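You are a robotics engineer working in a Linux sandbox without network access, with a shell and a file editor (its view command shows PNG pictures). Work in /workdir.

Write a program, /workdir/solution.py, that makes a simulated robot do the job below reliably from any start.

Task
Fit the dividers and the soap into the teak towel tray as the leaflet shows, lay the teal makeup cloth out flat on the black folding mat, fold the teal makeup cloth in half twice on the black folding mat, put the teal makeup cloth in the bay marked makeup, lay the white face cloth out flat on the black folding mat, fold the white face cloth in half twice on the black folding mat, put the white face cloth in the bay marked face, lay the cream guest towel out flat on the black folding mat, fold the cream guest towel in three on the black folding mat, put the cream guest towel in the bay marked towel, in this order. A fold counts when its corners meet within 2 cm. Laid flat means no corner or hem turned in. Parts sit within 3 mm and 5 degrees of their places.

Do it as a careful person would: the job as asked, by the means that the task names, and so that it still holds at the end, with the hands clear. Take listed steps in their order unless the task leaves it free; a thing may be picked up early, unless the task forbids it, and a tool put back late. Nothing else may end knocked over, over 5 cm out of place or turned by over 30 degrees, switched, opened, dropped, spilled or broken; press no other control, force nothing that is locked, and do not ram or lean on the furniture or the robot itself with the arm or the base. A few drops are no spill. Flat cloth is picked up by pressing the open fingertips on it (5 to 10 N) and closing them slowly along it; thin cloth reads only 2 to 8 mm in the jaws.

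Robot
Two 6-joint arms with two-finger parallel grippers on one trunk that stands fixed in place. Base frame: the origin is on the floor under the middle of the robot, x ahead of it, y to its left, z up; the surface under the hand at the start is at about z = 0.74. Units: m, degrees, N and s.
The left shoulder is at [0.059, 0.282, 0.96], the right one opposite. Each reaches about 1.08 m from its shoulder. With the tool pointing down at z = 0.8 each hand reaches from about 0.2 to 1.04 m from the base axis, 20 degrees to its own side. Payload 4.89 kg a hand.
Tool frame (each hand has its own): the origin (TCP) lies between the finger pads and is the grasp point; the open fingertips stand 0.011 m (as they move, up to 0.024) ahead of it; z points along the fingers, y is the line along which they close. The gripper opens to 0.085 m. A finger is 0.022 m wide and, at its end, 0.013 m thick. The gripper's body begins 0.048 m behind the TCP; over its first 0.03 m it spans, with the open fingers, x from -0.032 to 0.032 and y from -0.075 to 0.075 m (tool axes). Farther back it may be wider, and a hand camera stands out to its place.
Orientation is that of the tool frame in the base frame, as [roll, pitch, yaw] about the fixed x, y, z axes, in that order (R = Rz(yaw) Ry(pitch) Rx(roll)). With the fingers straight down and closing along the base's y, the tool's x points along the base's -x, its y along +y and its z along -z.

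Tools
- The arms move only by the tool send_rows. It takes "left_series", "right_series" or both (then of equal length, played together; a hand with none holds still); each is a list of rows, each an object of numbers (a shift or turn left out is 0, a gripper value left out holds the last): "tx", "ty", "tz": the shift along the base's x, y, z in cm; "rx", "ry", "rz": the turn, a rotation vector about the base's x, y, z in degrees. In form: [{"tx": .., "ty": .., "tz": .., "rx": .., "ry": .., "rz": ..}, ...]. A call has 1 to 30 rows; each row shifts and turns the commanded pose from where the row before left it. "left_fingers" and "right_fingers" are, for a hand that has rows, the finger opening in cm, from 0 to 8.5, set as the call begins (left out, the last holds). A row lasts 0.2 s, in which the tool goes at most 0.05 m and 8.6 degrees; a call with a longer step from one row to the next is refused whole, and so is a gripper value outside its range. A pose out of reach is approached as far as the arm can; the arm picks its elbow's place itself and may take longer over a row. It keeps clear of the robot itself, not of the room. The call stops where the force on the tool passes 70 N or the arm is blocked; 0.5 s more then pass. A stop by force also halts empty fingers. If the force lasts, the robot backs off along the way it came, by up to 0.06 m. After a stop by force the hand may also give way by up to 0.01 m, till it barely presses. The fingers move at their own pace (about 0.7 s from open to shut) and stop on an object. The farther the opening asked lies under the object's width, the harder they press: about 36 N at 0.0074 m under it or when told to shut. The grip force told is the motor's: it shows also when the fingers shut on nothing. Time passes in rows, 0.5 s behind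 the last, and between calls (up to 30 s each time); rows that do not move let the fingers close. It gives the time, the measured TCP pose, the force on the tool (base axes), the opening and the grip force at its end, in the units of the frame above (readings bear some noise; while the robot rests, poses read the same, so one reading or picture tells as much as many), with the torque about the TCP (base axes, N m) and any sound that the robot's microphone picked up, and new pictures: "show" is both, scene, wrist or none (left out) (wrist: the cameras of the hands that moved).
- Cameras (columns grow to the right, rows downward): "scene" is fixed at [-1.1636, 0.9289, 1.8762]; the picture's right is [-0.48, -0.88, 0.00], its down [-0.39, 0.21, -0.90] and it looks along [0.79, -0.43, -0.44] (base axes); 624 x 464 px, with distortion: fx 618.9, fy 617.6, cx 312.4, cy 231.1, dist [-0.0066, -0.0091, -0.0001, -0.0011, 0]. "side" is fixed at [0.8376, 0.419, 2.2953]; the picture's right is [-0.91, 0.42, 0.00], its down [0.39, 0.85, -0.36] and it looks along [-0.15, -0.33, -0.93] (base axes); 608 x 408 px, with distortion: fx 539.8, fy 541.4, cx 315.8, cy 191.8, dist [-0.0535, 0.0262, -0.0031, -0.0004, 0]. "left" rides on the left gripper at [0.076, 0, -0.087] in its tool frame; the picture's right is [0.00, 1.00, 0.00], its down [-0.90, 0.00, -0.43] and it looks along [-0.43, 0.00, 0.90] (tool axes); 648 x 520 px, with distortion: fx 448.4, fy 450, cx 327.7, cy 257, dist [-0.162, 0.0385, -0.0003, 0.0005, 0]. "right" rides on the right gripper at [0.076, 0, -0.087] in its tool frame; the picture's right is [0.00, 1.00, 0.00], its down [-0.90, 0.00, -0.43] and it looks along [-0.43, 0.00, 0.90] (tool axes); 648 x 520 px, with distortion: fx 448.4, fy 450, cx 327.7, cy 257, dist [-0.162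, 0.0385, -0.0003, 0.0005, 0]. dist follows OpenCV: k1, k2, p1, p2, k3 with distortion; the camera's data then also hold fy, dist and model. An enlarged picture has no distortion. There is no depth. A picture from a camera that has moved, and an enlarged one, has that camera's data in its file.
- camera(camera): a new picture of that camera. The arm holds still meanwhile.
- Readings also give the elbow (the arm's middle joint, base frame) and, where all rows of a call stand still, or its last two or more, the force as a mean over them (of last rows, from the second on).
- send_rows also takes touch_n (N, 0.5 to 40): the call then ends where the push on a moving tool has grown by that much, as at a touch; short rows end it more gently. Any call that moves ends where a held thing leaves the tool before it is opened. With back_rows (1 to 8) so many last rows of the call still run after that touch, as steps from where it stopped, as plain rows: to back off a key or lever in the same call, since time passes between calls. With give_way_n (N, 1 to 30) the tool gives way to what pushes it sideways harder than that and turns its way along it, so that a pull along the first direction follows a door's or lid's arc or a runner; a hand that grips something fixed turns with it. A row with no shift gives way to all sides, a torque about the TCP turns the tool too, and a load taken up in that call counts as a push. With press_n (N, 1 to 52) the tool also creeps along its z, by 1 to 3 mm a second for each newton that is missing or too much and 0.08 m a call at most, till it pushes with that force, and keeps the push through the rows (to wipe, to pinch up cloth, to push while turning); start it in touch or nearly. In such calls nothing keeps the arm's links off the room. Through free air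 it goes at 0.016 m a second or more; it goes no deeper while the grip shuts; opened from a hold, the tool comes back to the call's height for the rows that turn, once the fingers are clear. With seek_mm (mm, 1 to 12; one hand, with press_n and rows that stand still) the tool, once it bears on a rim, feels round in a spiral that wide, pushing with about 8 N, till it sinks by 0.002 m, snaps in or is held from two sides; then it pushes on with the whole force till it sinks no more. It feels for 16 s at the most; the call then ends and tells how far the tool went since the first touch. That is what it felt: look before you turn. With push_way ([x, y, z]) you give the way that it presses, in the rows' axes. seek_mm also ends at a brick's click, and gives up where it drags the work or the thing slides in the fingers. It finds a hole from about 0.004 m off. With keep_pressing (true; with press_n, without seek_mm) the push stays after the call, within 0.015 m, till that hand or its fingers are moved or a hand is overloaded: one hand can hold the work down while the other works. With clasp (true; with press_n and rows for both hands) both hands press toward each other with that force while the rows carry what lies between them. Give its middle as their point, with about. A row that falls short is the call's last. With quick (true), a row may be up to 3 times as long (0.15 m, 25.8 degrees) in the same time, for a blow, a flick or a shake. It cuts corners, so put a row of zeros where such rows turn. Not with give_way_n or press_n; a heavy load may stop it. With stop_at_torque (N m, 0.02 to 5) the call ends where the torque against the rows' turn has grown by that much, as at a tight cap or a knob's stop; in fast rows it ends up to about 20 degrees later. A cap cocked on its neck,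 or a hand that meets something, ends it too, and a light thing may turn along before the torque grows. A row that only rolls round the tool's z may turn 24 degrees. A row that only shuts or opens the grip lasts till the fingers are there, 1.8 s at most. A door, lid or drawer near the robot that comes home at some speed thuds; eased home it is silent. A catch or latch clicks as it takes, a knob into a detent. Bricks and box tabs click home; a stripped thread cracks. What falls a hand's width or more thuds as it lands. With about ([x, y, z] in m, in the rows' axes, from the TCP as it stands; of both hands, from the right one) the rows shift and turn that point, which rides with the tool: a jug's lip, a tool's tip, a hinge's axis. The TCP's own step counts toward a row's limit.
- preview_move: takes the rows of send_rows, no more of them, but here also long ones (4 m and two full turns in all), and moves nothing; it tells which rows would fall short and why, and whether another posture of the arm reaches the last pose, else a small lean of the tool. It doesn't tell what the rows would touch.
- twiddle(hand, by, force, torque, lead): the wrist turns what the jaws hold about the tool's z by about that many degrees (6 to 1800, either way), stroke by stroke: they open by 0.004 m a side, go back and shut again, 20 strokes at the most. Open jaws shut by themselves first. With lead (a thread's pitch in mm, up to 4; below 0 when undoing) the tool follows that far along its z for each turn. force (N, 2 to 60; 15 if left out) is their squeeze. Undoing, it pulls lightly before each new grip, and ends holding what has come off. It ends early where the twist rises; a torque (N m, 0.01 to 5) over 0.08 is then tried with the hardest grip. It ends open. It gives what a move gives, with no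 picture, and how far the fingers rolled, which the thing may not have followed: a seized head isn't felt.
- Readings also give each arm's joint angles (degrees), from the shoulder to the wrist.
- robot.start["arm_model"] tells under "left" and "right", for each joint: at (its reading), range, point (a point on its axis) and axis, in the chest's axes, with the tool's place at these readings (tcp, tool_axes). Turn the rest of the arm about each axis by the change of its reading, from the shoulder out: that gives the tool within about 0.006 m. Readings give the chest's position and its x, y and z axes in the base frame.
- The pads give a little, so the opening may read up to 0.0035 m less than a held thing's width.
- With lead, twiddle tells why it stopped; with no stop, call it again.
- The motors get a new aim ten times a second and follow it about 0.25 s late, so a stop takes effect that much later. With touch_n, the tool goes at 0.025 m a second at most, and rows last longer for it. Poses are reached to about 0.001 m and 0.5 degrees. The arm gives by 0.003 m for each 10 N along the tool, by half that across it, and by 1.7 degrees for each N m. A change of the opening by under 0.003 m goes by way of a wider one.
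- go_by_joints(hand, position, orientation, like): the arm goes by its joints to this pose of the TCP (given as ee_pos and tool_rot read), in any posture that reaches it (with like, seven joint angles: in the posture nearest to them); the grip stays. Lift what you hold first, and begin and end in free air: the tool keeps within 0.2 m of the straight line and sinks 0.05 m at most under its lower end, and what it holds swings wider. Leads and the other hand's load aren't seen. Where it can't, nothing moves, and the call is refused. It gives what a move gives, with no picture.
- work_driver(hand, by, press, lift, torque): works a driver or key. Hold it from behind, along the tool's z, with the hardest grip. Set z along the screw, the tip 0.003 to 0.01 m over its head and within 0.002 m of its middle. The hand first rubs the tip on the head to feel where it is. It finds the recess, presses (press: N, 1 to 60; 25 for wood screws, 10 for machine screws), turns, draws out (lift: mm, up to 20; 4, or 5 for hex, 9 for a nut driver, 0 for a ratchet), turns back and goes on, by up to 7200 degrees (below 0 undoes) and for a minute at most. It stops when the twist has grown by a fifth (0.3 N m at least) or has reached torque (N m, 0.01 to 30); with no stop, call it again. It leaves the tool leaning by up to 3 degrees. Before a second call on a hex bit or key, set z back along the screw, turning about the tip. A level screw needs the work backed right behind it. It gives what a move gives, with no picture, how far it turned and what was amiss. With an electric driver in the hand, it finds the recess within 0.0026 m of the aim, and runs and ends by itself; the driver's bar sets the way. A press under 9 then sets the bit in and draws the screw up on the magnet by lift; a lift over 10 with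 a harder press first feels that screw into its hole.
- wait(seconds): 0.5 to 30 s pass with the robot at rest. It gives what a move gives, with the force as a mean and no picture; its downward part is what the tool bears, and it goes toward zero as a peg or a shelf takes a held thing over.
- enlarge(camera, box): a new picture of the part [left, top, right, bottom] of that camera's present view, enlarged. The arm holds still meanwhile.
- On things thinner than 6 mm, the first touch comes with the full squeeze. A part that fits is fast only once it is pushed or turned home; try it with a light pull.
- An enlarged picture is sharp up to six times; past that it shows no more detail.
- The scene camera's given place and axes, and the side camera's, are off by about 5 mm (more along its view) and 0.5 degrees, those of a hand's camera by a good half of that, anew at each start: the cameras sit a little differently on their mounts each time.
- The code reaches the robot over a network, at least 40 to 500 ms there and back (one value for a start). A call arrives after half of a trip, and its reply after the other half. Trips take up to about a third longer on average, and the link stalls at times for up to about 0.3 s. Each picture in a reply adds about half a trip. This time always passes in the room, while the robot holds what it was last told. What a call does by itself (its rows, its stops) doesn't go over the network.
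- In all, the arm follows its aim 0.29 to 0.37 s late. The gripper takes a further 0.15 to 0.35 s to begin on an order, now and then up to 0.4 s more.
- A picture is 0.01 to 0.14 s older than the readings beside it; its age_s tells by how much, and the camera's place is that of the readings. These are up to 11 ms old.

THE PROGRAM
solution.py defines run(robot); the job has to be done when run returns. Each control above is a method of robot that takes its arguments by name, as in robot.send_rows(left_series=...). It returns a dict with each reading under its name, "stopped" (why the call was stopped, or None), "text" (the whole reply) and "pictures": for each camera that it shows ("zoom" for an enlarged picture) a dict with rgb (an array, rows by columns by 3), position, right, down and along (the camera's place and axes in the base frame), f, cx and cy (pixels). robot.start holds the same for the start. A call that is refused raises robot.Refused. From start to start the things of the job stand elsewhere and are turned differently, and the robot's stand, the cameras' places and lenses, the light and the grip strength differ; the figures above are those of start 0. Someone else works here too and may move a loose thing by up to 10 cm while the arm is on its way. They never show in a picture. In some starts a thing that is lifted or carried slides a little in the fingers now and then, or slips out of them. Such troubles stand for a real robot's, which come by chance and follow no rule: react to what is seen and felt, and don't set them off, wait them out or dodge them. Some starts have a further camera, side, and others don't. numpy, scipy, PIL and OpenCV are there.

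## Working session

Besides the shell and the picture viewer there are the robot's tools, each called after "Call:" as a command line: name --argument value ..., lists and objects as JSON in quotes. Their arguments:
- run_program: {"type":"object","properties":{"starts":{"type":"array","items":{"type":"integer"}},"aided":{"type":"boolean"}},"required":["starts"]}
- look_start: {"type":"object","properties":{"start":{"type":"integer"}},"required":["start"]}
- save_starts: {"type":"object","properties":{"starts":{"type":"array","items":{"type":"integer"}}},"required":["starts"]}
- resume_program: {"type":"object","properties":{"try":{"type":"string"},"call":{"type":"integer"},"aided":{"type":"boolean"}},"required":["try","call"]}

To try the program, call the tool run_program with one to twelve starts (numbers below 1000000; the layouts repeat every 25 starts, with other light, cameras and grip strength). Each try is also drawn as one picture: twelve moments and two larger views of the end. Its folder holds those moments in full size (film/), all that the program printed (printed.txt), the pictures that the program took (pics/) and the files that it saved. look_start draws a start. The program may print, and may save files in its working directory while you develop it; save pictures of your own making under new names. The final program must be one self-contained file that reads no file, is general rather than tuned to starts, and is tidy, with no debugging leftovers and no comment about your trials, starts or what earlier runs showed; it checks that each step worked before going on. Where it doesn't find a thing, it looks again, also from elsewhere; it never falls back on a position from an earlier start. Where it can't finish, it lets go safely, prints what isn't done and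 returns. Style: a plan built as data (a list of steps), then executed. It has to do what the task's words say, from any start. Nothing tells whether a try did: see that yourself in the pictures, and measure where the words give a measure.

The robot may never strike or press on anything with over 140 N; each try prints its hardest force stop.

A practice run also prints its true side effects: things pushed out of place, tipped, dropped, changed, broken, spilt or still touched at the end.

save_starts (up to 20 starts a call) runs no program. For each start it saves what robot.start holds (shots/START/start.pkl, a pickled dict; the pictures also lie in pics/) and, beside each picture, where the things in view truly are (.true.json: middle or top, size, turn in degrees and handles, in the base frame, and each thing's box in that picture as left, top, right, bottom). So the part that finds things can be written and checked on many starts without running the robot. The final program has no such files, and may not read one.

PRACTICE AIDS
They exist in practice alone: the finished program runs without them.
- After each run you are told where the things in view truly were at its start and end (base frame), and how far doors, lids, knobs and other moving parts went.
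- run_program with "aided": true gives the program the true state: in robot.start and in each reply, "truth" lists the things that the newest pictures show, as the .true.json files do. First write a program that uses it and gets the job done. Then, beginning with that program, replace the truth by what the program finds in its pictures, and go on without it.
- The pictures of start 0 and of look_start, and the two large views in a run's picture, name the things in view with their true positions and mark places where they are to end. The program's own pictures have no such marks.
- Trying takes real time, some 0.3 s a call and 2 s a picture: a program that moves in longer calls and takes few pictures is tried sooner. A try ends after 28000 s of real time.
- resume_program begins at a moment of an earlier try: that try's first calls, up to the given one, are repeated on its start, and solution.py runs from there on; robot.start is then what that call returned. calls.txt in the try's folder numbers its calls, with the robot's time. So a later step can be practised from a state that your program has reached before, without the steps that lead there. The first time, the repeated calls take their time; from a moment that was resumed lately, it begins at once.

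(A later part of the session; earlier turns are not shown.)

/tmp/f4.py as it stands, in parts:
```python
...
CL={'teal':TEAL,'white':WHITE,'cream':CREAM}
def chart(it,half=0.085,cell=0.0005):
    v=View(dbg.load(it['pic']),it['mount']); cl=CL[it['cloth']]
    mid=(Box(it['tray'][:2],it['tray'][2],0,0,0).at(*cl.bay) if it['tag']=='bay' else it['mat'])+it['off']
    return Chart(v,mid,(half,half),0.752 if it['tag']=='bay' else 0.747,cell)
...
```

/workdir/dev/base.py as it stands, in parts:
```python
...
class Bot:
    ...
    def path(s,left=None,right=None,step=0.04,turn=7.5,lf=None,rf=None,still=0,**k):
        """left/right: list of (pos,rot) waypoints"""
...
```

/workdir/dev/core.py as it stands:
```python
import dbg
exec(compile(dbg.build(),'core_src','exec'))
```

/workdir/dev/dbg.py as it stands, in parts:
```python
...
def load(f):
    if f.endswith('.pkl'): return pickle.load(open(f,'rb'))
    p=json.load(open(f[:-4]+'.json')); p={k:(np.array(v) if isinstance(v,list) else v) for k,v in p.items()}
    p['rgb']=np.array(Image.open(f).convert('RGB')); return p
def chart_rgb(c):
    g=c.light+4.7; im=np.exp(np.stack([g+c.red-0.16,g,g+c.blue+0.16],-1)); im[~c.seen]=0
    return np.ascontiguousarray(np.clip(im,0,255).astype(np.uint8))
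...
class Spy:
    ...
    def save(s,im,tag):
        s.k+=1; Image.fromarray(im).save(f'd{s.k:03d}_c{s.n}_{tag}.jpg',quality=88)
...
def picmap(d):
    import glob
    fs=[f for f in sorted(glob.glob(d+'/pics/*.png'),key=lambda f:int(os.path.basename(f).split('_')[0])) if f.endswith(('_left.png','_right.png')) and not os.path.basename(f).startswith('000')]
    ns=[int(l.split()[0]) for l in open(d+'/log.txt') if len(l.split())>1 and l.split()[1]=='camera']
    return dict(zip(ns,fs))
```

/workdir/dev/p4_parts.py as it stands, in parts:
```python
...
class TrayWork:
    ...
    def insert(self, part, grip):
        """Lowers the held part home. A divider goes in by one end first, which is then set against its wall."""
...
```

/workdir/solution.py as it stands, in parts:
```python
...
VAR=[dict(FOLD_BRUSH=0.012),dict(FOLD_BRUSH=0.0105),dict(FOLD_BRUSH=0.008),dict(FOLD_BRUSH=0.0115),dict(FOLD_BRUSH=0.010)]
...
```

```bash
cd /workdir; for s in 0 1 2 3 4 6 7 9 11 14 15 19; do echo "=== $s"; grep -E '^# (STATE|mend|TURNED|CLOTH)' runs/023_start$s/log.txt | python3 -c "
import sys,re
for l in sys.stdin:
    if l.startswith('# STATE'):
        w=l.split(); 
        if float(w[3])<0.9: continue
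        A=re.findall(r'\[([^\]]*)\]',l); f=lambda a:' '.join('%d'%round(float(x)) for x in a.split())
        print('  ',w[2],w[3],'blunt',f(A[3]),'| tips',f(A[5]),'| dents',f(A[2]))
    else: print(l[2:90].rstrip())
"; done > /tmp/m.txt; grep -v 'TURNED .False False False False' /tmp/m.txt | head -330
```

```text
=== 0
CLOTH cream guest towel
   whole 0.918 blunt 5 6 3 7 | tips 122 99 140 111 | dents 7 16 5 2
   whole 0.92 blunt 7 10 1 10 | tips 112 137 162 153 | dents 1 4 28 8
   whole 0.933 blunt 8 8 13 5 | tips 128 106 102 114 | dents 3 10 2 9
   whole 0.968 blunt 1 13 4 2 | tips 99 138 107 106 | dents 2 8 1 12
TURNED [False  True False False] 0.024
   whole 0.973 blunt 1 3 2 1 | tips 99 98 86 98 | dents 2 3 3 3
CLOTH teal makeup cloth
   whole 0.957 blunt 1 5 5 11 | tips 114 112 106 134 | dents 3 9 2 4
mend True [ 0.713 -0.152] [0. 0.]
   mend 0.95 blunt 1 6 5 11 | tips 117 111 111 131 | dents 3 9 4 7
mend False [ 0.712 -0.151] [0. 0.]
   mend 0.953 blunt 1 5 4 8 | tips 110 106 114 125 | dents 3 9 3 5
CLOTH white face cloth
   whole 0.961 blunt 0 2 3 4 | tips 87 98 106 93 | dents 2 3 6 6
=== 1
CLOTH teal makeup cloth
   whole 0.942 blunt 7 5 5 2 | tips 150 100 98 92 | dents 3 5 3 8
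mend True [0.756 0.378] [0. 0.]
   mend 0.941 blunt 5 5 5 2 | tips 125 111 91 96 | dents 4 5 3 7
CLOTH white face cloth
   whole 0.942 blunt 4 19 1 1 | tips 99 134 99 81 | dents 4 2 4 4
   whole 0.959 blunt 6 17 1 1 | tips 112 118 92 84 | dents 6 3 3 2
   whole 0.967 blunt 10 4 5 2 | tips 144 111 104 86 | dents 2 2 2 2
TURNED [ True False False False] 0.011
   whole 0.955 blunt 11 2 3 2 | tips 150 93 81 99 | dents 3 3 3 3
TURNED [ True False False False] 0.011
   whole 0.959 blunt 5 4 18 1 | tips 109 111 134 67 | dents 3 4 2 5
   whole 0.976 blunt 11 1 10 2 | tips 144 77 124 106 | dents 2 3 4 4
TURNED [ True False False False] 0.011
   whole 0.951 blunt 6 3 4 3 | tips 138 112 104 59 | dents 3 3 2 3
mend True [0.751 0.369] [0. 0.]
   mend 0.953 blunt 5 3 4 3 | tips 118 117 99 67 | dents 3 3 2 4
CLOTH cream guest towel
   whole 0.977 blunt 3 9 3 7 | tips 101 141 95 122 | dents 3 5 3 4
TURNED [False  True False False] 0.011
   whole 0.971 blunt 8 1 2 11 | tips 150 73 97 135 | dents 1 6 2 2
TURNED [ True False False  True] 0.011
   whole 0.936 blunt 4 7 5 7 | tips 99 138 111 132 | dents 1 8 24 13
   whole 0.948 blunt 5 3 7 0 | tips 141 97 116 92 | dents 3 2 5 3
mend True [0.769 0.43 ] [0. 0.]
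   mend 0.951 blunt 2 3 7 0 | tips 119 103 118 87 | dents 4 3 4 3
=== 2
CLOTH teal makeup cloth
   whole 0.907 blunt 6 4 12 2 | tips 137 101 150 98 | dents 4 4 2 7
mend True [ 0.535 -0.273] [0. 0.]
   mend 0.917 blunt 6 2 7 3 | tips 138 106 118 102 | dents 4 3 2 8
TURNED [ True False False False] 0.024
   whole 0.934 blunt 7 1 7 10 | tips 129 80 149 111 | dents 2 8 6 4
mend False [ 0.521 -0.292] [0. 0.]
   mend 0.962 blunt 6 0 12 7 | tips 128 91 139 112 | dents 2 3 7 3
mend True [ 0.506 -0.303] [0. 0.]
   mend 0.966 blunt 6 0 5 8 | tips 128 98 122 108 | dents 2 4 6 3
CLOTH white face cloth
   whole 0.957 blunt 13 4 1 2 | tips 104 85 97 104 | dents 6 5 1 2
TURNED [ True False False False] 0.024
   whole 0.958 blunt 6 7 0 1 | tips 118 134 94 99 | dents 3 7 2 3
mend False [ 0.533 -0.044] [0. 0.]
   mend 0.976 blunt 6 12 0 0 | tips 118 127 88 101 | dents 2 4 2 3
mend True [ 0.515 -0.035] [0. 0.]
   mend 0.979 blunt 6 5 0 1 | tips 122 113 88 98 | dents 2 3 2 3
   whole 0.947 blunt 7 2 2 2 | tips 106 86 99 92 | dents 15 5 1 4
   whole 0.959 blunt 5 5 2 3 | tips 137 112 93 100 | dents 3 6 2 4
mend True [ 0.789 -0.062] [0. 0.]
   mend 0.955 blunt 1 6 2 0 | tips 103 110 86 98 | dents 3 6 2 6
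CLOTH cream guest towel
   whole 0.929 blunt 13 1 10 18 | tips 132 106 107 120 | dents 3 11 10 9
TURNED [ True False False False] 0.011
   whole 0.956 blunt 1 10 5 1 | tips 117 106 112 98 | dents 3 5 2 9
=== 3
CLOTH cream guest towel
   whole 0.927 blunt 10 2 7 16 | tips 142 110 153 150 | dents 4 11 8 8
mend True [ 0.509 -0.133] [0. 0.]
   mend 0.953 blunt 10 2 10 11 | tips 140 111 141 144 | dents 4 8 7 7
mend False [ 0.497 -0.142] [0. 0.]
   mend 0.954 blunt 10 2 7 11 | tips 142 112 112 145 | dents 4 9 7 7
TURNED [ True False False  True] 0.024
   whole 0.946 blunt 6 4 0 6 | tips 109 104 137 124 | dents 3 11 2 6
   whole 0.914 blunt 5 1 6 5 | tips 124 35 129 113 | dents 3 8 6 4
   whole 0.968 blunt 2 8 0 8 | tips 86 146 112 142 | dents 2 16 1 4
mend True [0.476 0.191] [0. 0.]
   mend 0.973 blunt 1 4 0 8 | tips 87 117 118 143 | dents 2 16 2 5
TURNED [False False False  True] 0.011
   whole 0.982 blunt 6 2 6 4 | tips 137 91 143 111 | dents 3 4 4 4
mend True [ 0.485 -0.123] [0. 0.]
   mend 0.996 blunt 5 1 3 2 | tips 133 88 106 117 | dents 2 3 4 2
TURNED [ True False False False] 0.024
   whole 0.963 blunt 1 9 4 5 | tips 91 138 86 114 | dents 2 9 4 3
CLOTH teal makeup cloth
   whole 0.929 blunt 7 1 5 4 | tips 118 94 94 110 | dents 3 7 4 3
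   whole 0.952 blunt 2 5 6 7 | tips 112 147 97 112 | dents 6 9 4 1
   whole 0.904 blunt 10 4 3 5 | tips 143 82 112 106 | dents 4 8 6 3
   whole 0.942 blunt 5 5 0 4 | tips 102 135 81 122 | dents 4 13 2 2
mend True [0.506 0.153] [0. 0.]
   mend 0.95 blunt 4 8 1 4 | tips 105 128 89 123 | dents 4 7 2 1
CLOTH teal makeup cloth
=== 4
CLOTH teal makeup cloth
   whole 0.942 blunt 6 6 2 9 | tips 112 108 106 142 | dents 4 6 2 4
TURNED [False False False  True] 0.011
   whole 0.945 blunt 4 3 6 2 | tips 102 104 148 110 | dents 3 7 2 1
mend False [ 0.528 -0.137] [0. 0.]
   mend 0.956 blunt 4 1 9 0 | tips 105 104 143 104 | dents 2 3 2 2
mend True [ 0.51  -0.147] [0. 0.]
   mend 0.964 blunt 3 1 6 0 | tips 111 104 123 106 | dents 2 2 2 1
CLOTH white face cloth
   whole 0.955 blunt 1 6 3 5 | tips 80 96 102 113 | dents 3 4 3 3
CLOTH cream guest towel
   whole 0.92 blunt 13 7 7 3 | tips 98 99 89 102 | dents 12 15 7 9
   whole 0.959 blunt 6 10 6 2 | tips 86 98 106 104 | dents 9 5 2 14
   whole 0.972 blunt 6 5 3 4 | tips 93 81 99 118 | dents 4 2 4 11
   whole 0.968 blunt 3 7 13 2 | tips 87 113 125 104 | dents 2 4 2 9
mend False [ 0.513 -0.221] [0. 0.]
   mend 0.968 blunt 3 7 13 2 | tips 87 113 123 109 | dents 2 4 2 8
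mend True [ 0.513 -0.22 ] [0. 0.]
   mend 0.985 blunt 3 5 5 2 | tips 90 111 118 99 | dents 2 2 2 8
=== 6
CLOTH teal makeup cloth
   whole 0.932 blunt 7 5 1 0 | tips 152 104 103 96 | dents 2 5 6 5
TURNED [ True False False False] 0.011
   whole 0.968 blunt 4 1 1 2 | tips 124 91 104 104 | dents 2 5 2 2
CLOTH white face cloth
   whole 0.93 blunt 7 3 18 4 | tips 110 86 160 97 | dents 3 12 12 3
   whole 0.914 blunt 6 3 1 4 | tips 108 94 101 104 | dents 4 7 3 4
   whole 0.96 blunt 0 2 0 1 | tips 93 87 75 93 | dents 1 4 2 1
CLOTH cream guest towel
   whole 0.941 blunt 4 1 11 7 | tips 111 93 110 110 | dents 9 6 8 2
TURNED [False False  True False] 0.024
   whole 0.939 blunt 8 12 10 11 | tips 127 130 103 121 | dents 8 4 14 6
   whole 0.975 blunt 12 0 14 4 | tips 125 96 127 111 | dents 3 5 6 3
TURNED [ True False False False] 0.011
   whole 0.965 blunt 4 6 1 9 | tips 95 142 98 139 | dents 3 9 2 6
mend True [0.536 0.186] [0. 0.]
=== 7
CLOTH cream guest towel
   whole 0.904 blunt 9 10 3 23 | tips 99 162 51 137 | dents 15 8 14 7
   whole 0.945 blunt 4 14 2 13 | tips 60 103 99 119 | dents 8 5 5 13
mend False [ 0.682 -0.172] [0. 0.]
   mend 0.96 blunt 3 13 2 17 | tips 59 105 99 140 | dents 7 5 3 5
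TURNED [False  True False False] 0.011
   whole 0.942 blunt 3 5 12 1 | tips 124 86 97 93 | dents 4 6 4 5
TURNED [False False  True False] 0.011
   whole 0.96 blunt 2 10 3 6 | tips 56 91 93 99 | dents 10 4 3 4
CLOTH teal makeup cloth
   whole 0.953 blunt 2 4 3 1 | tips 100 117 98 99 | dents 4 3 2 5
=== 9
CLOTH teal makeup cloth
   whole 0.938 blunt 3 2 7 1 | tips 106 93 119 91 | dents 3 6 2 3
CLOTH white face cloth
   whole 0.95 blunt 4 10 2 3 | tips 99 135 74 106 | dents 3 2 3 4
TURNED [False  True False False] 0.024
   whole 0.966 blunt 4 11 0 4 | tips 99 136 86 112 | dents 2 2 3 4
mend False [0.522 0.186] [0. 0.]
   mend 0.975 blunt 4 13 0 3 | tips 111 131 93 111 | dents 2 1 3 4
mend True [0.508 0.199] [0. 0.]
   mend 0.974 blunt 4 4 1 3 | tips 106 117 93 112 | dents 2 2 3 3
CLOTH cream guest towel
   whole 0.935 blunt 7 0 6 21 | tips 99 93 75 92 | dents 3 14 14 8
   whole 0.935 blunt 2 2 16 4 | tips 98 129 99 82 | dents 3 16 16 4
   whole 0.929 blunt 2 4 3 24 | tips 58 77 77 125 | dents 16 7 11 8
   whole 0.938 blunt 4 3 6 6 | tips 99 116 76 97 | dents 4 3 17 4
   whole 0.961 blunt 7 1 0 8 | tips 118 106 94 101 | dents 2 10 2 7
=== 11
CLOTH teal makeup cloth
   whole 0.972 blunt 4 1 4 3 | tips 111 88 116 110 | dents 2 5 2 3
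CLOTH white face cloth
   whole 0.957 blunt 8 1 3 2 | tips 131 79 103 100 | dents 2 4 2 2
CLOTH cream guest towel
   whole 0.925 blunt 11 5 25 4 | tips 144 92 158 106 | dents 5 12 6 2
   whole 0.977 blunt 3 8 2 21 | tips 111 134 90 88 | dents 2 5 10 4
mend False [0.359 0.095] [0. 0.]
   mend 0.981 blunt 2 13 2 21 | tips 110 134 91 96 | dents 6 3 10 5
mend True [0.34  0.118] [0. 0.]
   mend 0.982 blunt 1 8 1 21 | tips 112 124 87 82 | dents 7 2 10 4
   whole 0.964 blunt 9 1 22 7 | tips 138 75 29 131 | dents 5 14 8 3
mend False [0.623 0.075] [0. 0.]
   mend 0.965 blunt 4 1 22 7 | tips 108 76 38 134 | dents 4 13 8 3
TURNED [False False False  True] 0.024
   whole 0.983 blunt 3 8 0 13 | tips 100 131 94 75 | dents 2 4 7 3
mend False [ 0.617 -0.214] [0. 0.]
   mend 0.991 blunt 2 8 1 7 | tips 94 131 104 106 | dents 2 4 3 3
=== 14
CLOTH cream guest towel
   whole 0.952 blunt 6 2 10 13 | tips 139 111 110 138 | dents 13 15 3 3
mend True [ 0.816 -0.018] [0. 0.]
   mend 0.956 blunt 6 2 11 12 | tips 124 118 113 143 | dents 13 15 3 3
TURNED [False False  True  True] 0.011
   whole 0.957 blunt 5 3 1 7 | tips 112 87 109 105 | dents 4 15 2 6
   whole 0.972 blunt 6 1 6 9 | tips 119 81 153 108 | dents 1 8 2 3
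mend True [ 0.56  -0.321] [0. 0.]
   mend 0.973 blunt 6 0 4 9 | tips 123 78 118 112 | dents 2 8 2 3
CLOTH teal makeup cloth
   whole 0.975 blunt 3 4 5 3 | tips 122 125 98 119 | dents 4 3 3 4
CLOTH white face cloth
   whole 0.923 blunt 1 4 6 2 | tips 110 96 93 98 | dents 3 4 5 13
=== 15
CLOTH teal makeup cloth
   whole 0.945 blunt 4 11 6 9 | tips 100 137 126 133 | dents 3 4 3 8
mend True [0.564 0.066] [0. 0.]
   mend 0.937 blunt 5 7 8 9 | tips 93 128 136 129 | dents 4 4 3 8
TURNED [False False  True False] 0.024
   whole 0.968 blunt 9 3 9 2 | tips 141 110 141 118 | dents 2 2 2 5
mend True [0.765 0.044] [0. 0.]
   mend 0.971 blunt 6 3 8 1 | tips 124 104 146 117 | dents 2 2 2 6
TURNED [False False  True False] 0.024
   whole 0.953 blunt 1 8 6 6 | tips 99 129 118 131 | dents 3 4 3 6
   whole 0.954 blunt 8 5 11 0 | tips 143 101 146 117 | dents 2 3 2 4
mend False [ 0.512 -0.202] [0. 0.]
   mend 0.955 blunt 8 5 6 1 | tips 148 96 119 112 | dents 2 2 2 4
TURNED [ True False False False] 0.011
   whole 0.905 blunt 7 2 24 3 | tips 135 92 147 119 | dents 2 16 15 3
=== 19
CLOTH teal makeup cloth
   whole 0.945 blunt 3 3 2 4 | tips 113 99 101 102 | dents 2 4 2 3
   whole 0.907 blunt 7 6 2 1 | tips 116 122 98 101 | dents 7 9 3 3
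   whole 0.913 blunt 8 5 7 16 | tips 124 99 99 108 | dents 4 9 10 12
   whole 0.959 blunt 9 2 1 4 | tips 118 99 98 98 | dents 3 3 2 4
CLOTH white face cloth
   whole 0.914 blunt 5 4 6 6 | tips 103 132 99 112 | dents 15 6 6 5
   whole 0.967 blunt 2 7 1 2 | tips 91 142 100 98 | dents 2 4 2 2
mend False [0.509 0.176] [0. 0.]
   mend 0.975 blunt 1 9 1 2 | tips 87 145 104 95 | dents 1 3 2 2
mend True [0.493 0.187] [0. 0.]
   mend 0.976 blunt 1 3 1 2 | tips 91 114 96 98 | dents 1 3 2 2
   whole 0.942 blunt 3 6 4 7 | tips 93 109 104 128 | dents 2 5 2 4
CLOTH cream guest towel
   whole 0.977 blunt 2 1 4 3 | tips 93 68 82 89 | dents 2 7 2 4
```

```bash
cd /workdir; cat > /tmp/g1.py <<'E'
import glob,re,sys,numpy as np,cv2
from PIL import Image,ImageDraw
rows=[]
for s in [0,1,2,3,4,6,7,9,11,14,15,19]:
    d=f'runs/023_start{s}'
    L=[l for l in open(d+'/log.txt')]
    m=[l.split()[2] for l in L if l.startswith('# mend')]
    fs=sorted(glob.glob(d+'/d*_corner.jpg'))
    for k,u in enumerate(m):
        if 2*k+1<len(fs): rows.append((s,k,u,fs[2*k],fs[2*k+1]))
print(len(rows))
a,b=int(sys.argv[1]),int(sys.argv[2]); rows=rows[a:b]
W,H=240,192; C=3
im=Image.new('RGB',((2*W+10)*C,H*((len(rows)+C-1)//C)),'red')
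for i,(s,k,u,f,g) in enumerate(rows):
    for j,x in enumerate((f,g)):
        t=Image.open(x).resize((W,H),Image.BICUBIC); ImageDraw.Draw(t).text((3,3),f's{s} #{k} {"under" if u=="True" else "sweep"} {"after" if j else ""}',fill='yellow')
        im.paste(t,((i%C)*(2*W+10)+j*W,(i//C)*H))
im.save('v/a.png')
E
python /tmp/g1.py 0 18
```

```text
35
```

View /workdir/v/a.png

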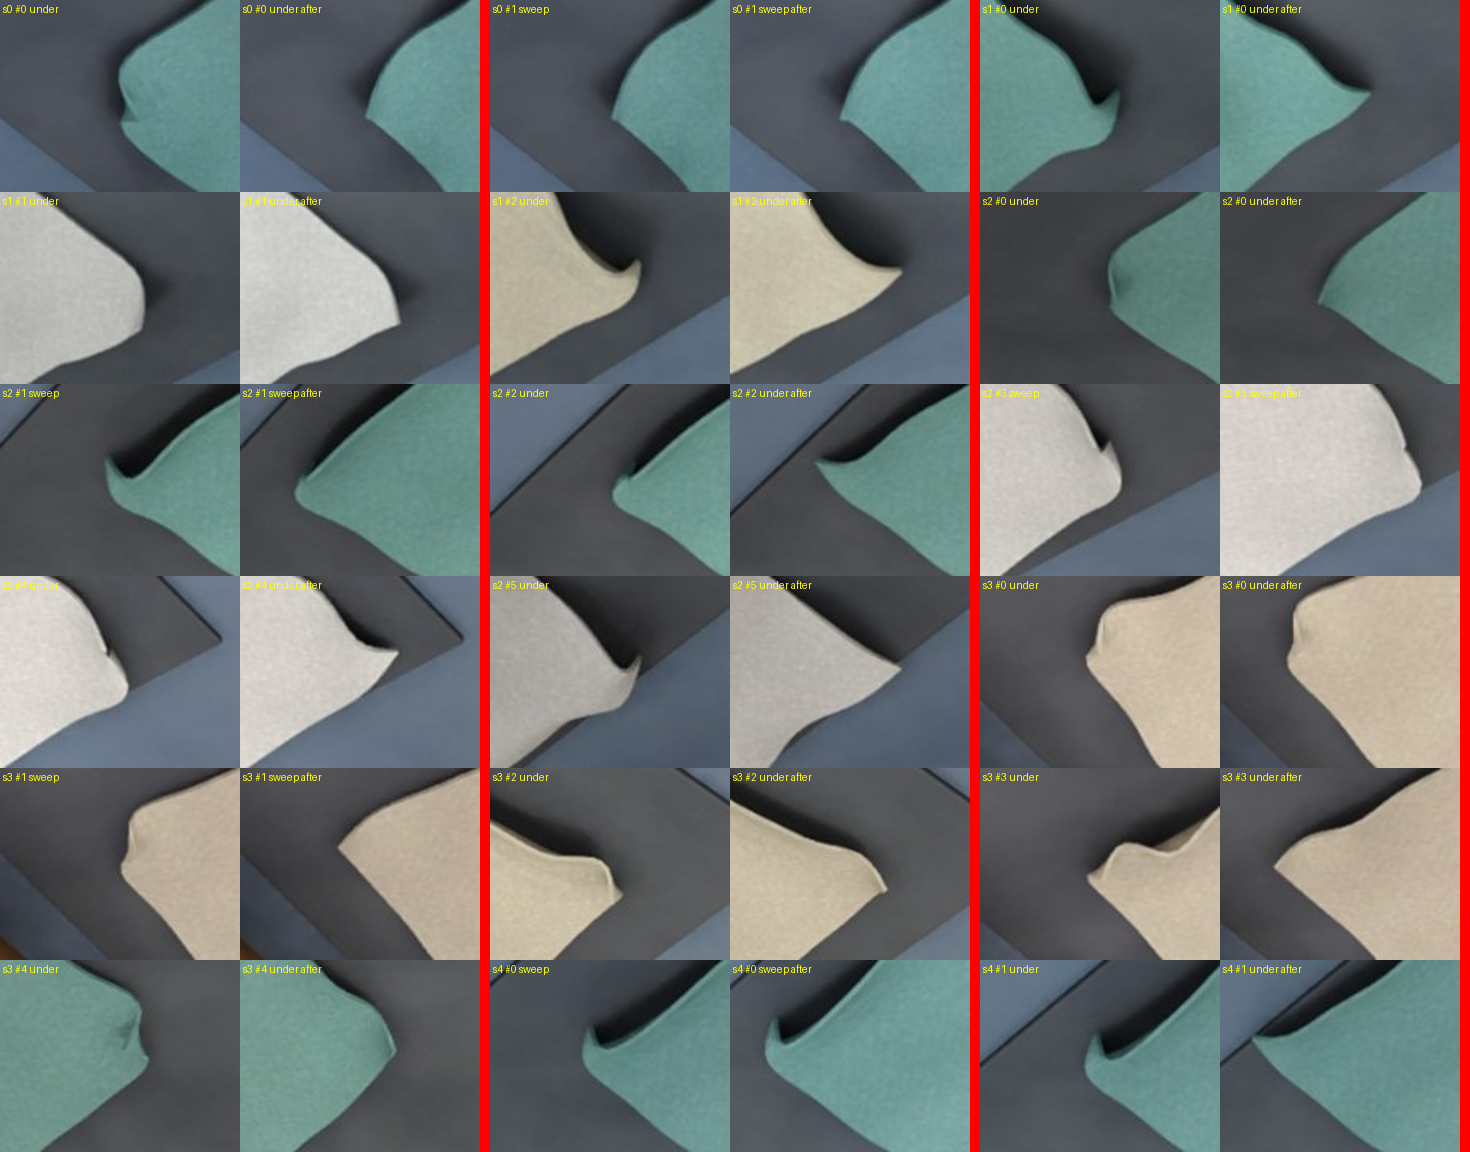

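```bash
cd /workdir; python /tmp/g1.py 18 36
```

```text
35
```

View /workdir/v/a.png

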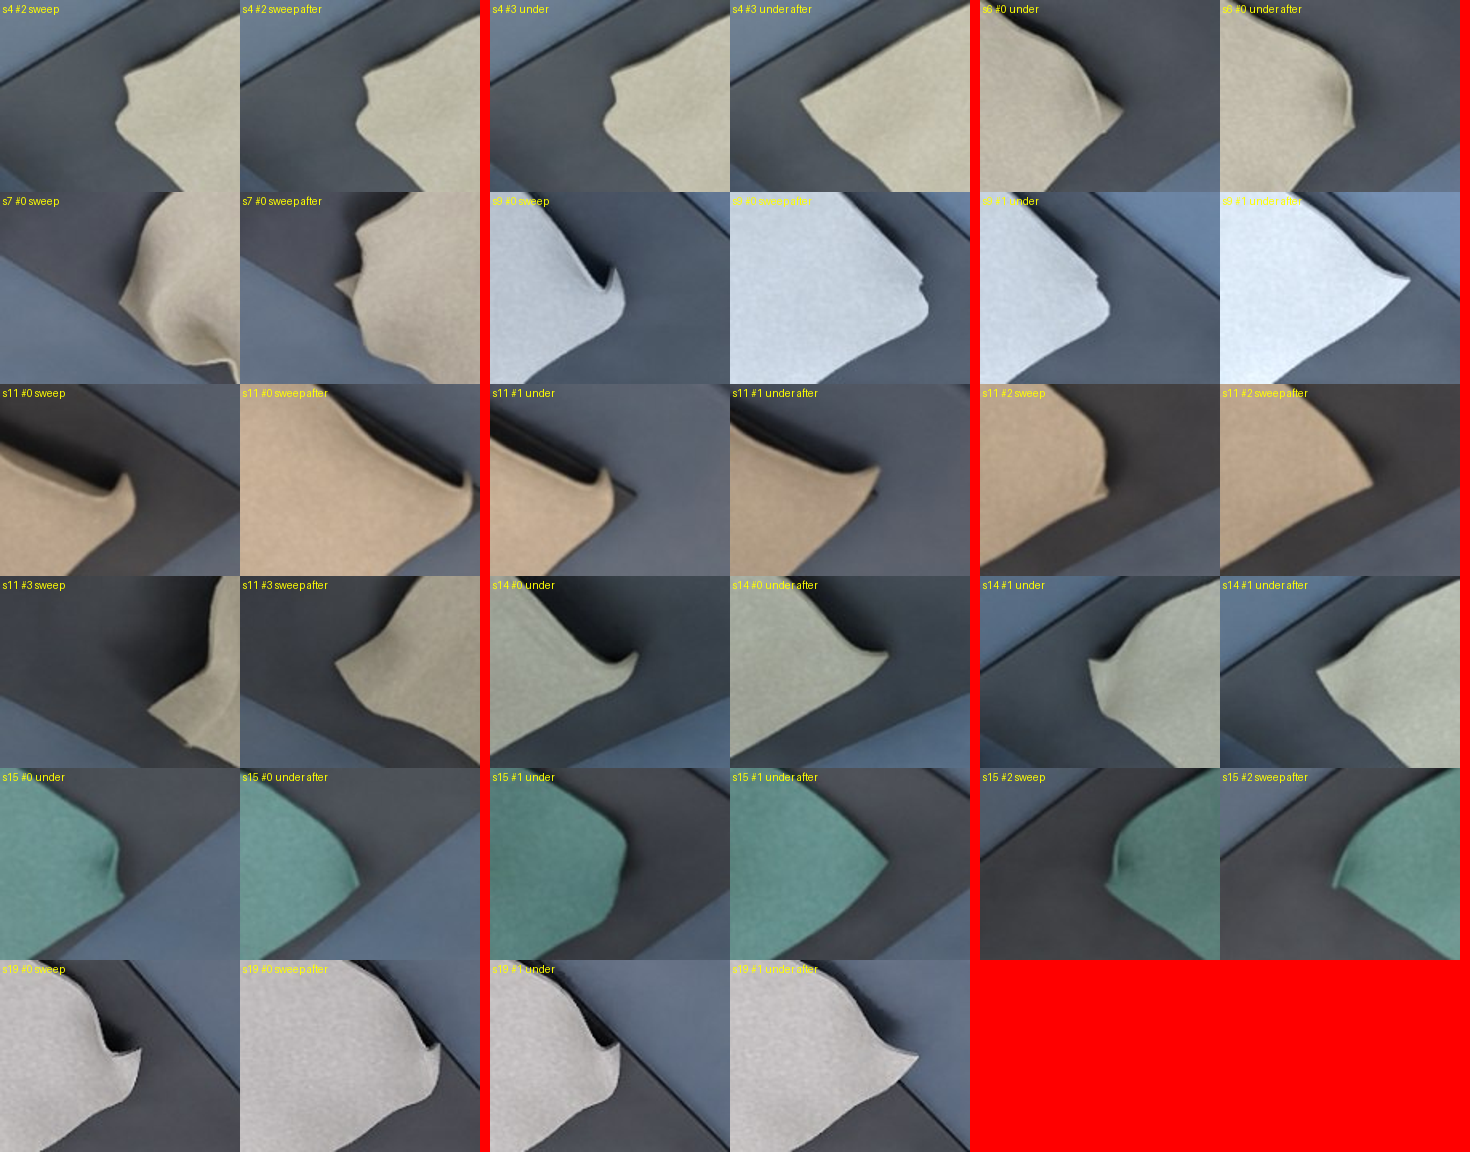

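```bash
cd /workdir; ls runs/023_start2/ | tr '\n' ' '; cat > /tmp/g2.py <<'E'
import glob,re,sys,numpy as np,cv2
from PIL import Image,ImageDraw
run=sys.argv[1]; rows=[]
def crop(f,half=95):
    im=Image.open(f).convert('RGB'); a=np.array(im).astype(int)
    m=(a[...,0]>200)&(a[...,1]<70)&(a[...,2]<70)
    if m.sum()<20: return im.resize((2*half,2*half))
    y,x=np.nonzero(m); cy,cx=(y.min()+y.max())//2,(x.min()+x.max())//2
    return im.crop((cx-half,cy-half,cx+half,cy+half))
for d in sorted(glob.glob(f'runs/{run}_start*'),key=lambda d:int(d.split('start')[-1])):
    fs=sorted(glob.glob(d+'/d*.jpg')); tags=[f.split('_')[-1][:-4] for f in fs]
    for i,t in enumerate(tags):
        if t=='fold2' and tags[i-1]!='fold2':
            seq=[]; j=i
            while j<len(tags) and tags[j] in('fold2','slid','inspect','pick','bay'): seq.append(j); j+=1
            ins=[k for k in seq if tags[k]=='inspect']; bay=[k for k in seq if tags[k]=='bay']; pick=[k for k in seq if tags[k]=='pick']
            if ins and bay: rows.append((d.split('start')[-1],fs[i-1],fs[i],fs[pick[0]],fs[ins[0]],fs[bay[0]]))
print(len(rows)); a,b=int(sys.argv[2]),int(sys.argv[3]); rows=rows[a:b]
S=270
im=Image.new('RGB',(5*S+100,S*len(rows)))
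for i,(s,*F) in enumerate(rows):
    for j,f in enumerate(F):
        if j==3:
            t=Image.open(f); w,h=t.size; t=t.crop((w//2-170,20,w//2+170,300)).resize((S+100,S))
        else: t=crop(f,140 if j==0 else 90).resize((S,S),Image.BICUBIC)
        ImageDraw.Draw(t).text((3,3),f's{s} '+f.split('/')[-1],fill='yellow'); im.paste(t,(j*S+(100 if j==4 else 0),i*S))
im.save('v/a.png')
E
python /tmp/g2.py 023 0 5
```

```text
calls.txt d001_c76_heap.jpg d002_c78_heap.jpg d003_c87_drag.jpg d004_c97_part.jpg d005_c111_part.jpg d006_c121_part.jpg d007_c132_whole.jpg d008_c143_whole.jpg d009_c145_whole.jpg d010_c147_corner.jpg d011_c154_corner.jpg d012_c156_mend.jpg d013_c167_whole.jpg d014_c169_corner.jpg d015_c176_corner.jpg d016_c178_mend.jpg d017_c180_corner.jpg d018_c187_corner.jpg d019_c189_mend.jpg d020_c191_flat.jpg d021_c204_fold1.jpg d022_c206_fold1.jpg d023_c208_fold1.jpg d024_c210_fold1.jpg d025_c225_fold2.jpg d026_c232_slid.jpg d027_c234_slid.jpg d028_c236_inspect.jpg d029_c240_pick.jpg d030_c254_bay.jpg d031_c256_heap.jpg d032_c258_heap.jpg d033_c270_drag.jpg d034_c280_part.jpg d035_c291_whole.jpg d036_c302_whole.jpg d037_c313_whole.jpg d038_c315_corner.jpg d039_c322_corner.jpg d040_c324_mend.jpg d041_c326_corner.jpg d042_c333_corner.jpg d043_c335_mend.jpg d044_c346_whole.jpg d045_c357_whole.jpg d046_c359_corner.jpg d047_c366_corner.jpg d048_c368_mend.jpg d049_c370_flat.jpg d050_c383_fold1.jpg d051_c385_fold1.jpg d052_c400_fold2.jpg d053_c407_slid.jpg d054_c409_slid.jpg d055_c411_inspect.jpg d056_c415_pick.jpg d057_c431_bay.jpg d058_c433_heap.jpg d059_c435_heap.jpg d060_c447_drag.jpg d061_c459_drag.jpg d062_c471_drag.jpg d063_c481_drag.jpg d064_c491_part.jpg d065_c500_drag.jpg d066_c510_part.jpg d067_c521_whole.jpg d068_c534_whole.jpg d069_c544_part.jpg d070_c555_whole.jpg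 d071_c557_whole.jpg d072_c570_fold3.jpg d073_c574_pick.jpg d074_c576_pick.jpg d075_c590_bay.jpg film film.png log.txt pics printed.txt solution.py 17
```

View /workdir/v/a.png

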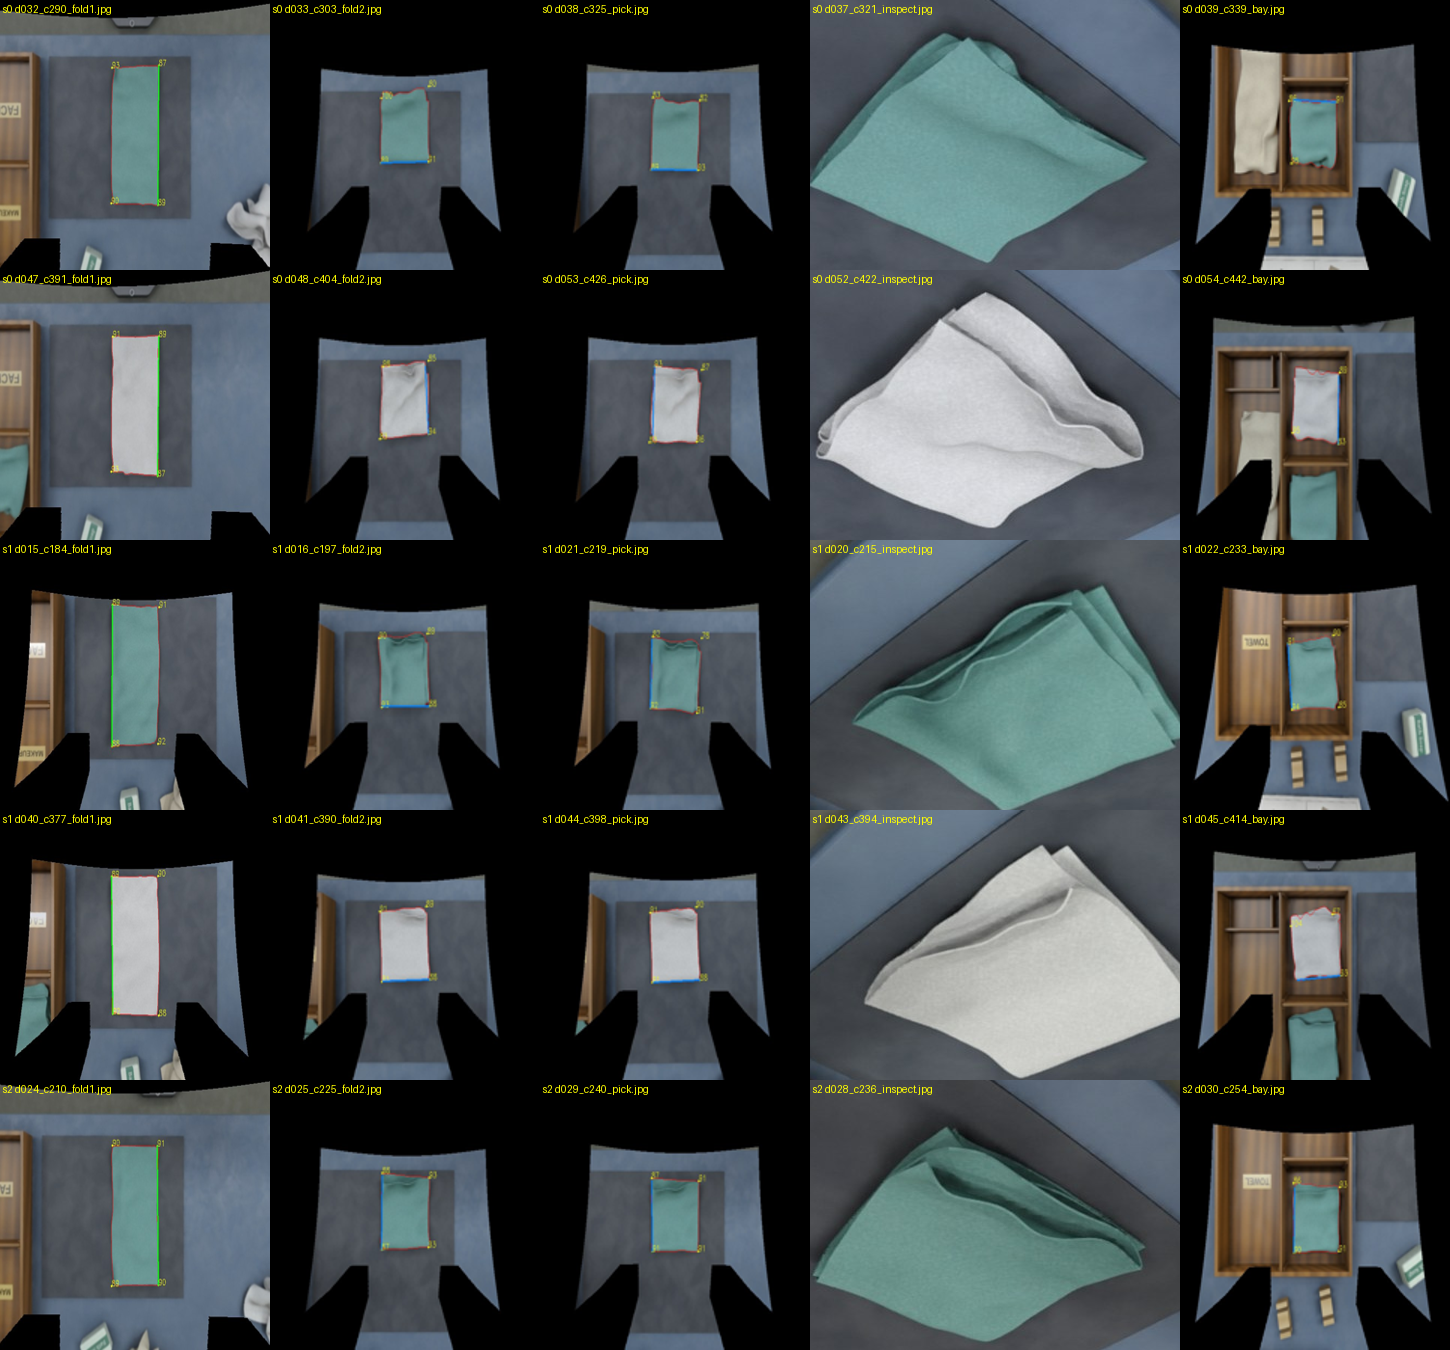

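```bash
cd /workdir; cat /tmp/f3.py; echo ------; cat /tmp/f4.py; echo -----; cat /tmp/f5.py
```

```text
import sys,glob,os,re,pickle,numpy as np
sys.path.insert(0,'/workdir/dev')
import core,dbg
from core import *
pre=sys.argv[1]; S=lambda d:int(d.split('start')[-1].split('_')[0]); out=[]
for d in sorted(glob.glob(f'/workdir/runs/{pre}_*'),key=S):
    n=0; var=''; pm=dbg.picmap(d); seen=set()
    for l in open(d+'/log.txt'):
        w=l.split()
        if w and w[0].isdigit(): n=int(w[0])
        elif l.startswith('# VAR'): var=','.join(re.findall(r': ([\d.]+)',l)).replace('0.0','')
        elif l.startswith('# CLOTH'): cur=w[2]
        elif l.startswith('# calibrated'): v=[float(x) for x in re.findall(r'-?\d+\.?\d*(?:e-?\d+)?',l)]; mat=np.array(v[:2]); mounts={'left':np.array(v[5:11])/1000,'right':np.array(v[11:17])/1000}
        elif l.startswith('# tray'): tr=[float(x) for x in re.findall(r'-?[\d.]+(?:e-?\d+)?',l)[1:4]]
        elif l.startswith(('# FOLDED','# BAY','# ONCE')):
            if l.startswith('# BAY'): n-=1
            f=glob.glob(f'{d}/d*_c{n}_*.jpg'); f=[x for x in f if '_Z' not in x]
            if f and n in pm:
                tag=f[0].split('_')[-1][:-4]; off=np.array([float(x) for x in l.split('[')[-1].strip(' ]\n').split()])/1000
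                out.append(dict(s=S(d),n=n,var=var,cloth=cur,tag=tag,pic=pm[n],mount=mounts['left' if 'left' in pm[n] else 'right'],mat=mat,tray=tr,off=off))
pickle.dump(out,open(f'/tmp/folds{pre}.pkl','wb')); print(len(out))
------
import sys,pickle,numpy as np
sys.path.insert(0,'/workdir/dev')
import core,dbg
from core import *
from PIL import Image,ImageDraw
CL={'teal':TEAL,'white':WHITE,'cream':CREAM}
def chart(it,half=0.085,cell=0.0005):
    v=View(dbg.load(it['pic']),it['mount']); cl=CL[it['cloth']]
    mid=(Box(it['tray'][:2],it['tray'][2],0,0,0).at(*cl.bay) if it['tag']=='bay' else it['mat'])+it['off']
    return Chart(v,mid,(half,half),0.752 if it['tag']=='bay' else 0.747,cell)
if __name__=='__main__':
    A=pickle.load(open(f'/tmp/folds{sys.argv[1]}.pkl','rb')); pairs=[]
    for i,it in enumerate(A):
        if it['tag']=='bay': pairs.append((next(x for x in A[i::-1] if x['tag']=='fold2'),it))
    S=300; W=Image.new('RGB',(S*6,S*((len(pairs)*2+5)//6)))
    for i,it in enumerate(sum(map(list,pairs),[])):
        c=chart(it); g=c.light-ndimage.gaussian_filter(c.light,10); c.light=c.light+2*g
        im=Image.fromarray(dbg.chart_rgb(c)).resize((S,S),Image.LANCZOS); D=ImageDraw.Draw(im); D.text((3,3),f"s{it['s']} c{it['n']} {it['tag']} {it['var']}",fill=(255,255,0)); D.line((5,290,5+S*20/170,290),fill=(255,0,255),width=3); W.paste(im,(i%6*S,i//6*S))
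    W.save('/workdir/v/a.png'); print(W.size)
-----
import sys,pickle,numpy as np
sys.path[:0]=['/workdir/dev','/tmp']
import core,dbg
from core import *
from PIL import Image,ImageDraw
from f4 import CL
def sheet_of(it,half=(0.16,0.16)):
    v=View(dbg.load(it['pic']),it['mount']); cl=CL[it['cloth']]
    c=Chart(v,it['mat']+it['off'],half,MAT+0.002); b=c.blobs(cl.colour(c),0.005)[0]; return v,Sheet(b)
A=pickle.load(open(f'/tmp/folds{sys.argv[1]}.pkl','rb')); P=[]
for i,it in enumerate(A):
    if it['tag']=='fold2' and A[i-1]['tag']=='fold1': P.append((A[i-1],it))
P.sort(key=lambda p:p[1]['var']); a,b=int(sys.argv[2]),int(sys.argv[3]); print(len(P)); P=P[a:b]
S=300; W=Image.new('RGB',(S*6,S*((len(P)+5)//6)))
for i,(h,it) in enumerate(P):
    _,sh=sheet_of(h); v,s2=sheet_of(it)
    mid=sh.middle-sh.x*0.068; c=Chart(v,mid,(0.095,0.095),0.746,0.0005); g=c.light-ndimage.gaussian_filter(c.light,10); c.light=c.light+2*g
    im=dbg.chart_rgb(c); cv2.polylines(im,[np.array([dbg.px(c,p) for p in sh.blob.outline])],True,(255,0,0),1)
    im=Image.fromarray(im).resize((S,S),Image.LANCZOS); D=ImageDraw.Draw(im); D.text((3,3),f"s{it['s']} c{it['n']} {it['var']} {it['pic'][-9:-4]}",fill=(255,255,0)); D.line((5,295,5+S*20/190,295),fill=(255,0,255),width=3); W.paste(im,(i%6*S,i//6*S))
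    over=[(sh.corners[k]-s2.corners[k])@sh.x*1000 for k in (1,2)]; cre=[(s2.corners[k]-sh.corners[j])@sh.x*1000 for k,j in((0,1),(3,2))]
    print(it['s'],it['n'],it['var'],'over',np.round(over),'crease',np.round(cre),'halved',np.round(sh.sides*1000),'edge',round(1000*s2.blob.deepest_edge()))
W.save('/workdir/v/a.png')
```

```bash
cd /workdir; cat > /tmp/g3.py <<'E'
import sys,glob,os,re,pickle,numpy as np
sys.path.insert(0,'/workdir/dev')
import core,dbg
from core import *
pre=sys.argv[1]; S=lambda d:int(d.split('start')[-1].split('_')[0]); out=[]
for d in sorted(glob.glob(f'/workdir/runs/{pre}_*'),key=S):
    n=0; var=''; pm=dbg.picmap(d); cam=0
    for l in open(d+'/log.txt'):
        w=l.split()
        if w and w[0].isdigit():
            n=int(w[0])
            if w[1]=='camera': cam=n
        elif l.startswith('# VAR'): var=','.join(re.findall(r': ([\d.]+)',l)).replace('0.0','')
        elif l.startswith('# CLOTH'): cur=w[2]
        elif l.startswith('# calibrated'): v=[float(x) for x in re.findall(r'-?\d+\.?\d*(?:e-?\d+)?',l)]; mat=np.array(v[:2]); mounts={'left':np.array(v[5:11])/1000,'right':np.array(v[11:17])/1000}
        elif l.startswith('# tray'): tr=[float(x) for x in re.findall(r'-?[\d.]+(?:e-?\d+)?',l)[1:4]]
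        elif l.startswith(('# FOLDED','# BAY','# ONCE','# OVER')):
            f=glob.glob(f'{d}/d*_c{cam}_*.jpg'); f=[x for x in f if '_Z' not in x]
            if f and cam in pm:
                tag=f[0].split('_')[-1][:-4]; off=np.array([float(x) for x in l.split('[')[-1].strip(' ]\n').split()])/1000
                out.append(dict(s=S(d),n=cam,var=var,cloth=cur,kind=w[1],tag=tag,pic=pm[cam],mount=mounts['left' if 'left' in pm[cam] else 'right'],mat=mat,tray=tr,off=off,line=l.strip()))
pickle.dump(out,open(f'/tmp/folds{pre}.pkl','wb')); print(len(out))
E
python /tmp/g3.py 023
cat > /tmp/g4.py <<'E'
import sys,pickle,numpy as np
sys.path[:0]=['/workdir/dev','/tmp']
import core,dbg
from core import *
from PIL import Image,ImageDraw
from f4 import CL,chart
A=pickle.load(open(f'/tmp/folds{sys.argv[1]}.pkl','rb')); rows=[]
for i,it in enumerate(A):
    if it['kind']=='BAY' and it['cloth']!='cream':
        back=A[i::-1]; rows.append([next(x for x in back if x['tag']=='fold2'),next(x for x in back if x['tag'] in('fold2','slid')),it])
print(len(rows)); rows=rows[int(sys.argv[2]):int(sys.argv[3])]
S=310; W=Image.new('RGB',(S*6,S*((len(rows)*3+5)//6)))
for i,it in enumerate(sum(rows,[])):
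    c=chart(it); g=c.light-ndimage.gaussian_filter(c.light,10); c.light=c.light+2*g
    im=Image.fromarray(dbg.chart_rgb(c)).resize((S,S),Image.LANCZOS); D=ImageDraw.Draw(im); D.text((3,3),f"s{it['s']} c{it['n']} {it['tag']} {it['var']}",fill=(255,255,0)); D.line((5,S-8,5+S*20/170,S-8),fill=(255,0,255),width=3); W.paste(im,(i%6*S,i//6*S))
W.save('/workdir/v/a.png'); print(W.size)
E
python /tmp/g4.py 023 0 8
```

```text
155
17
(1860, 1240)
```

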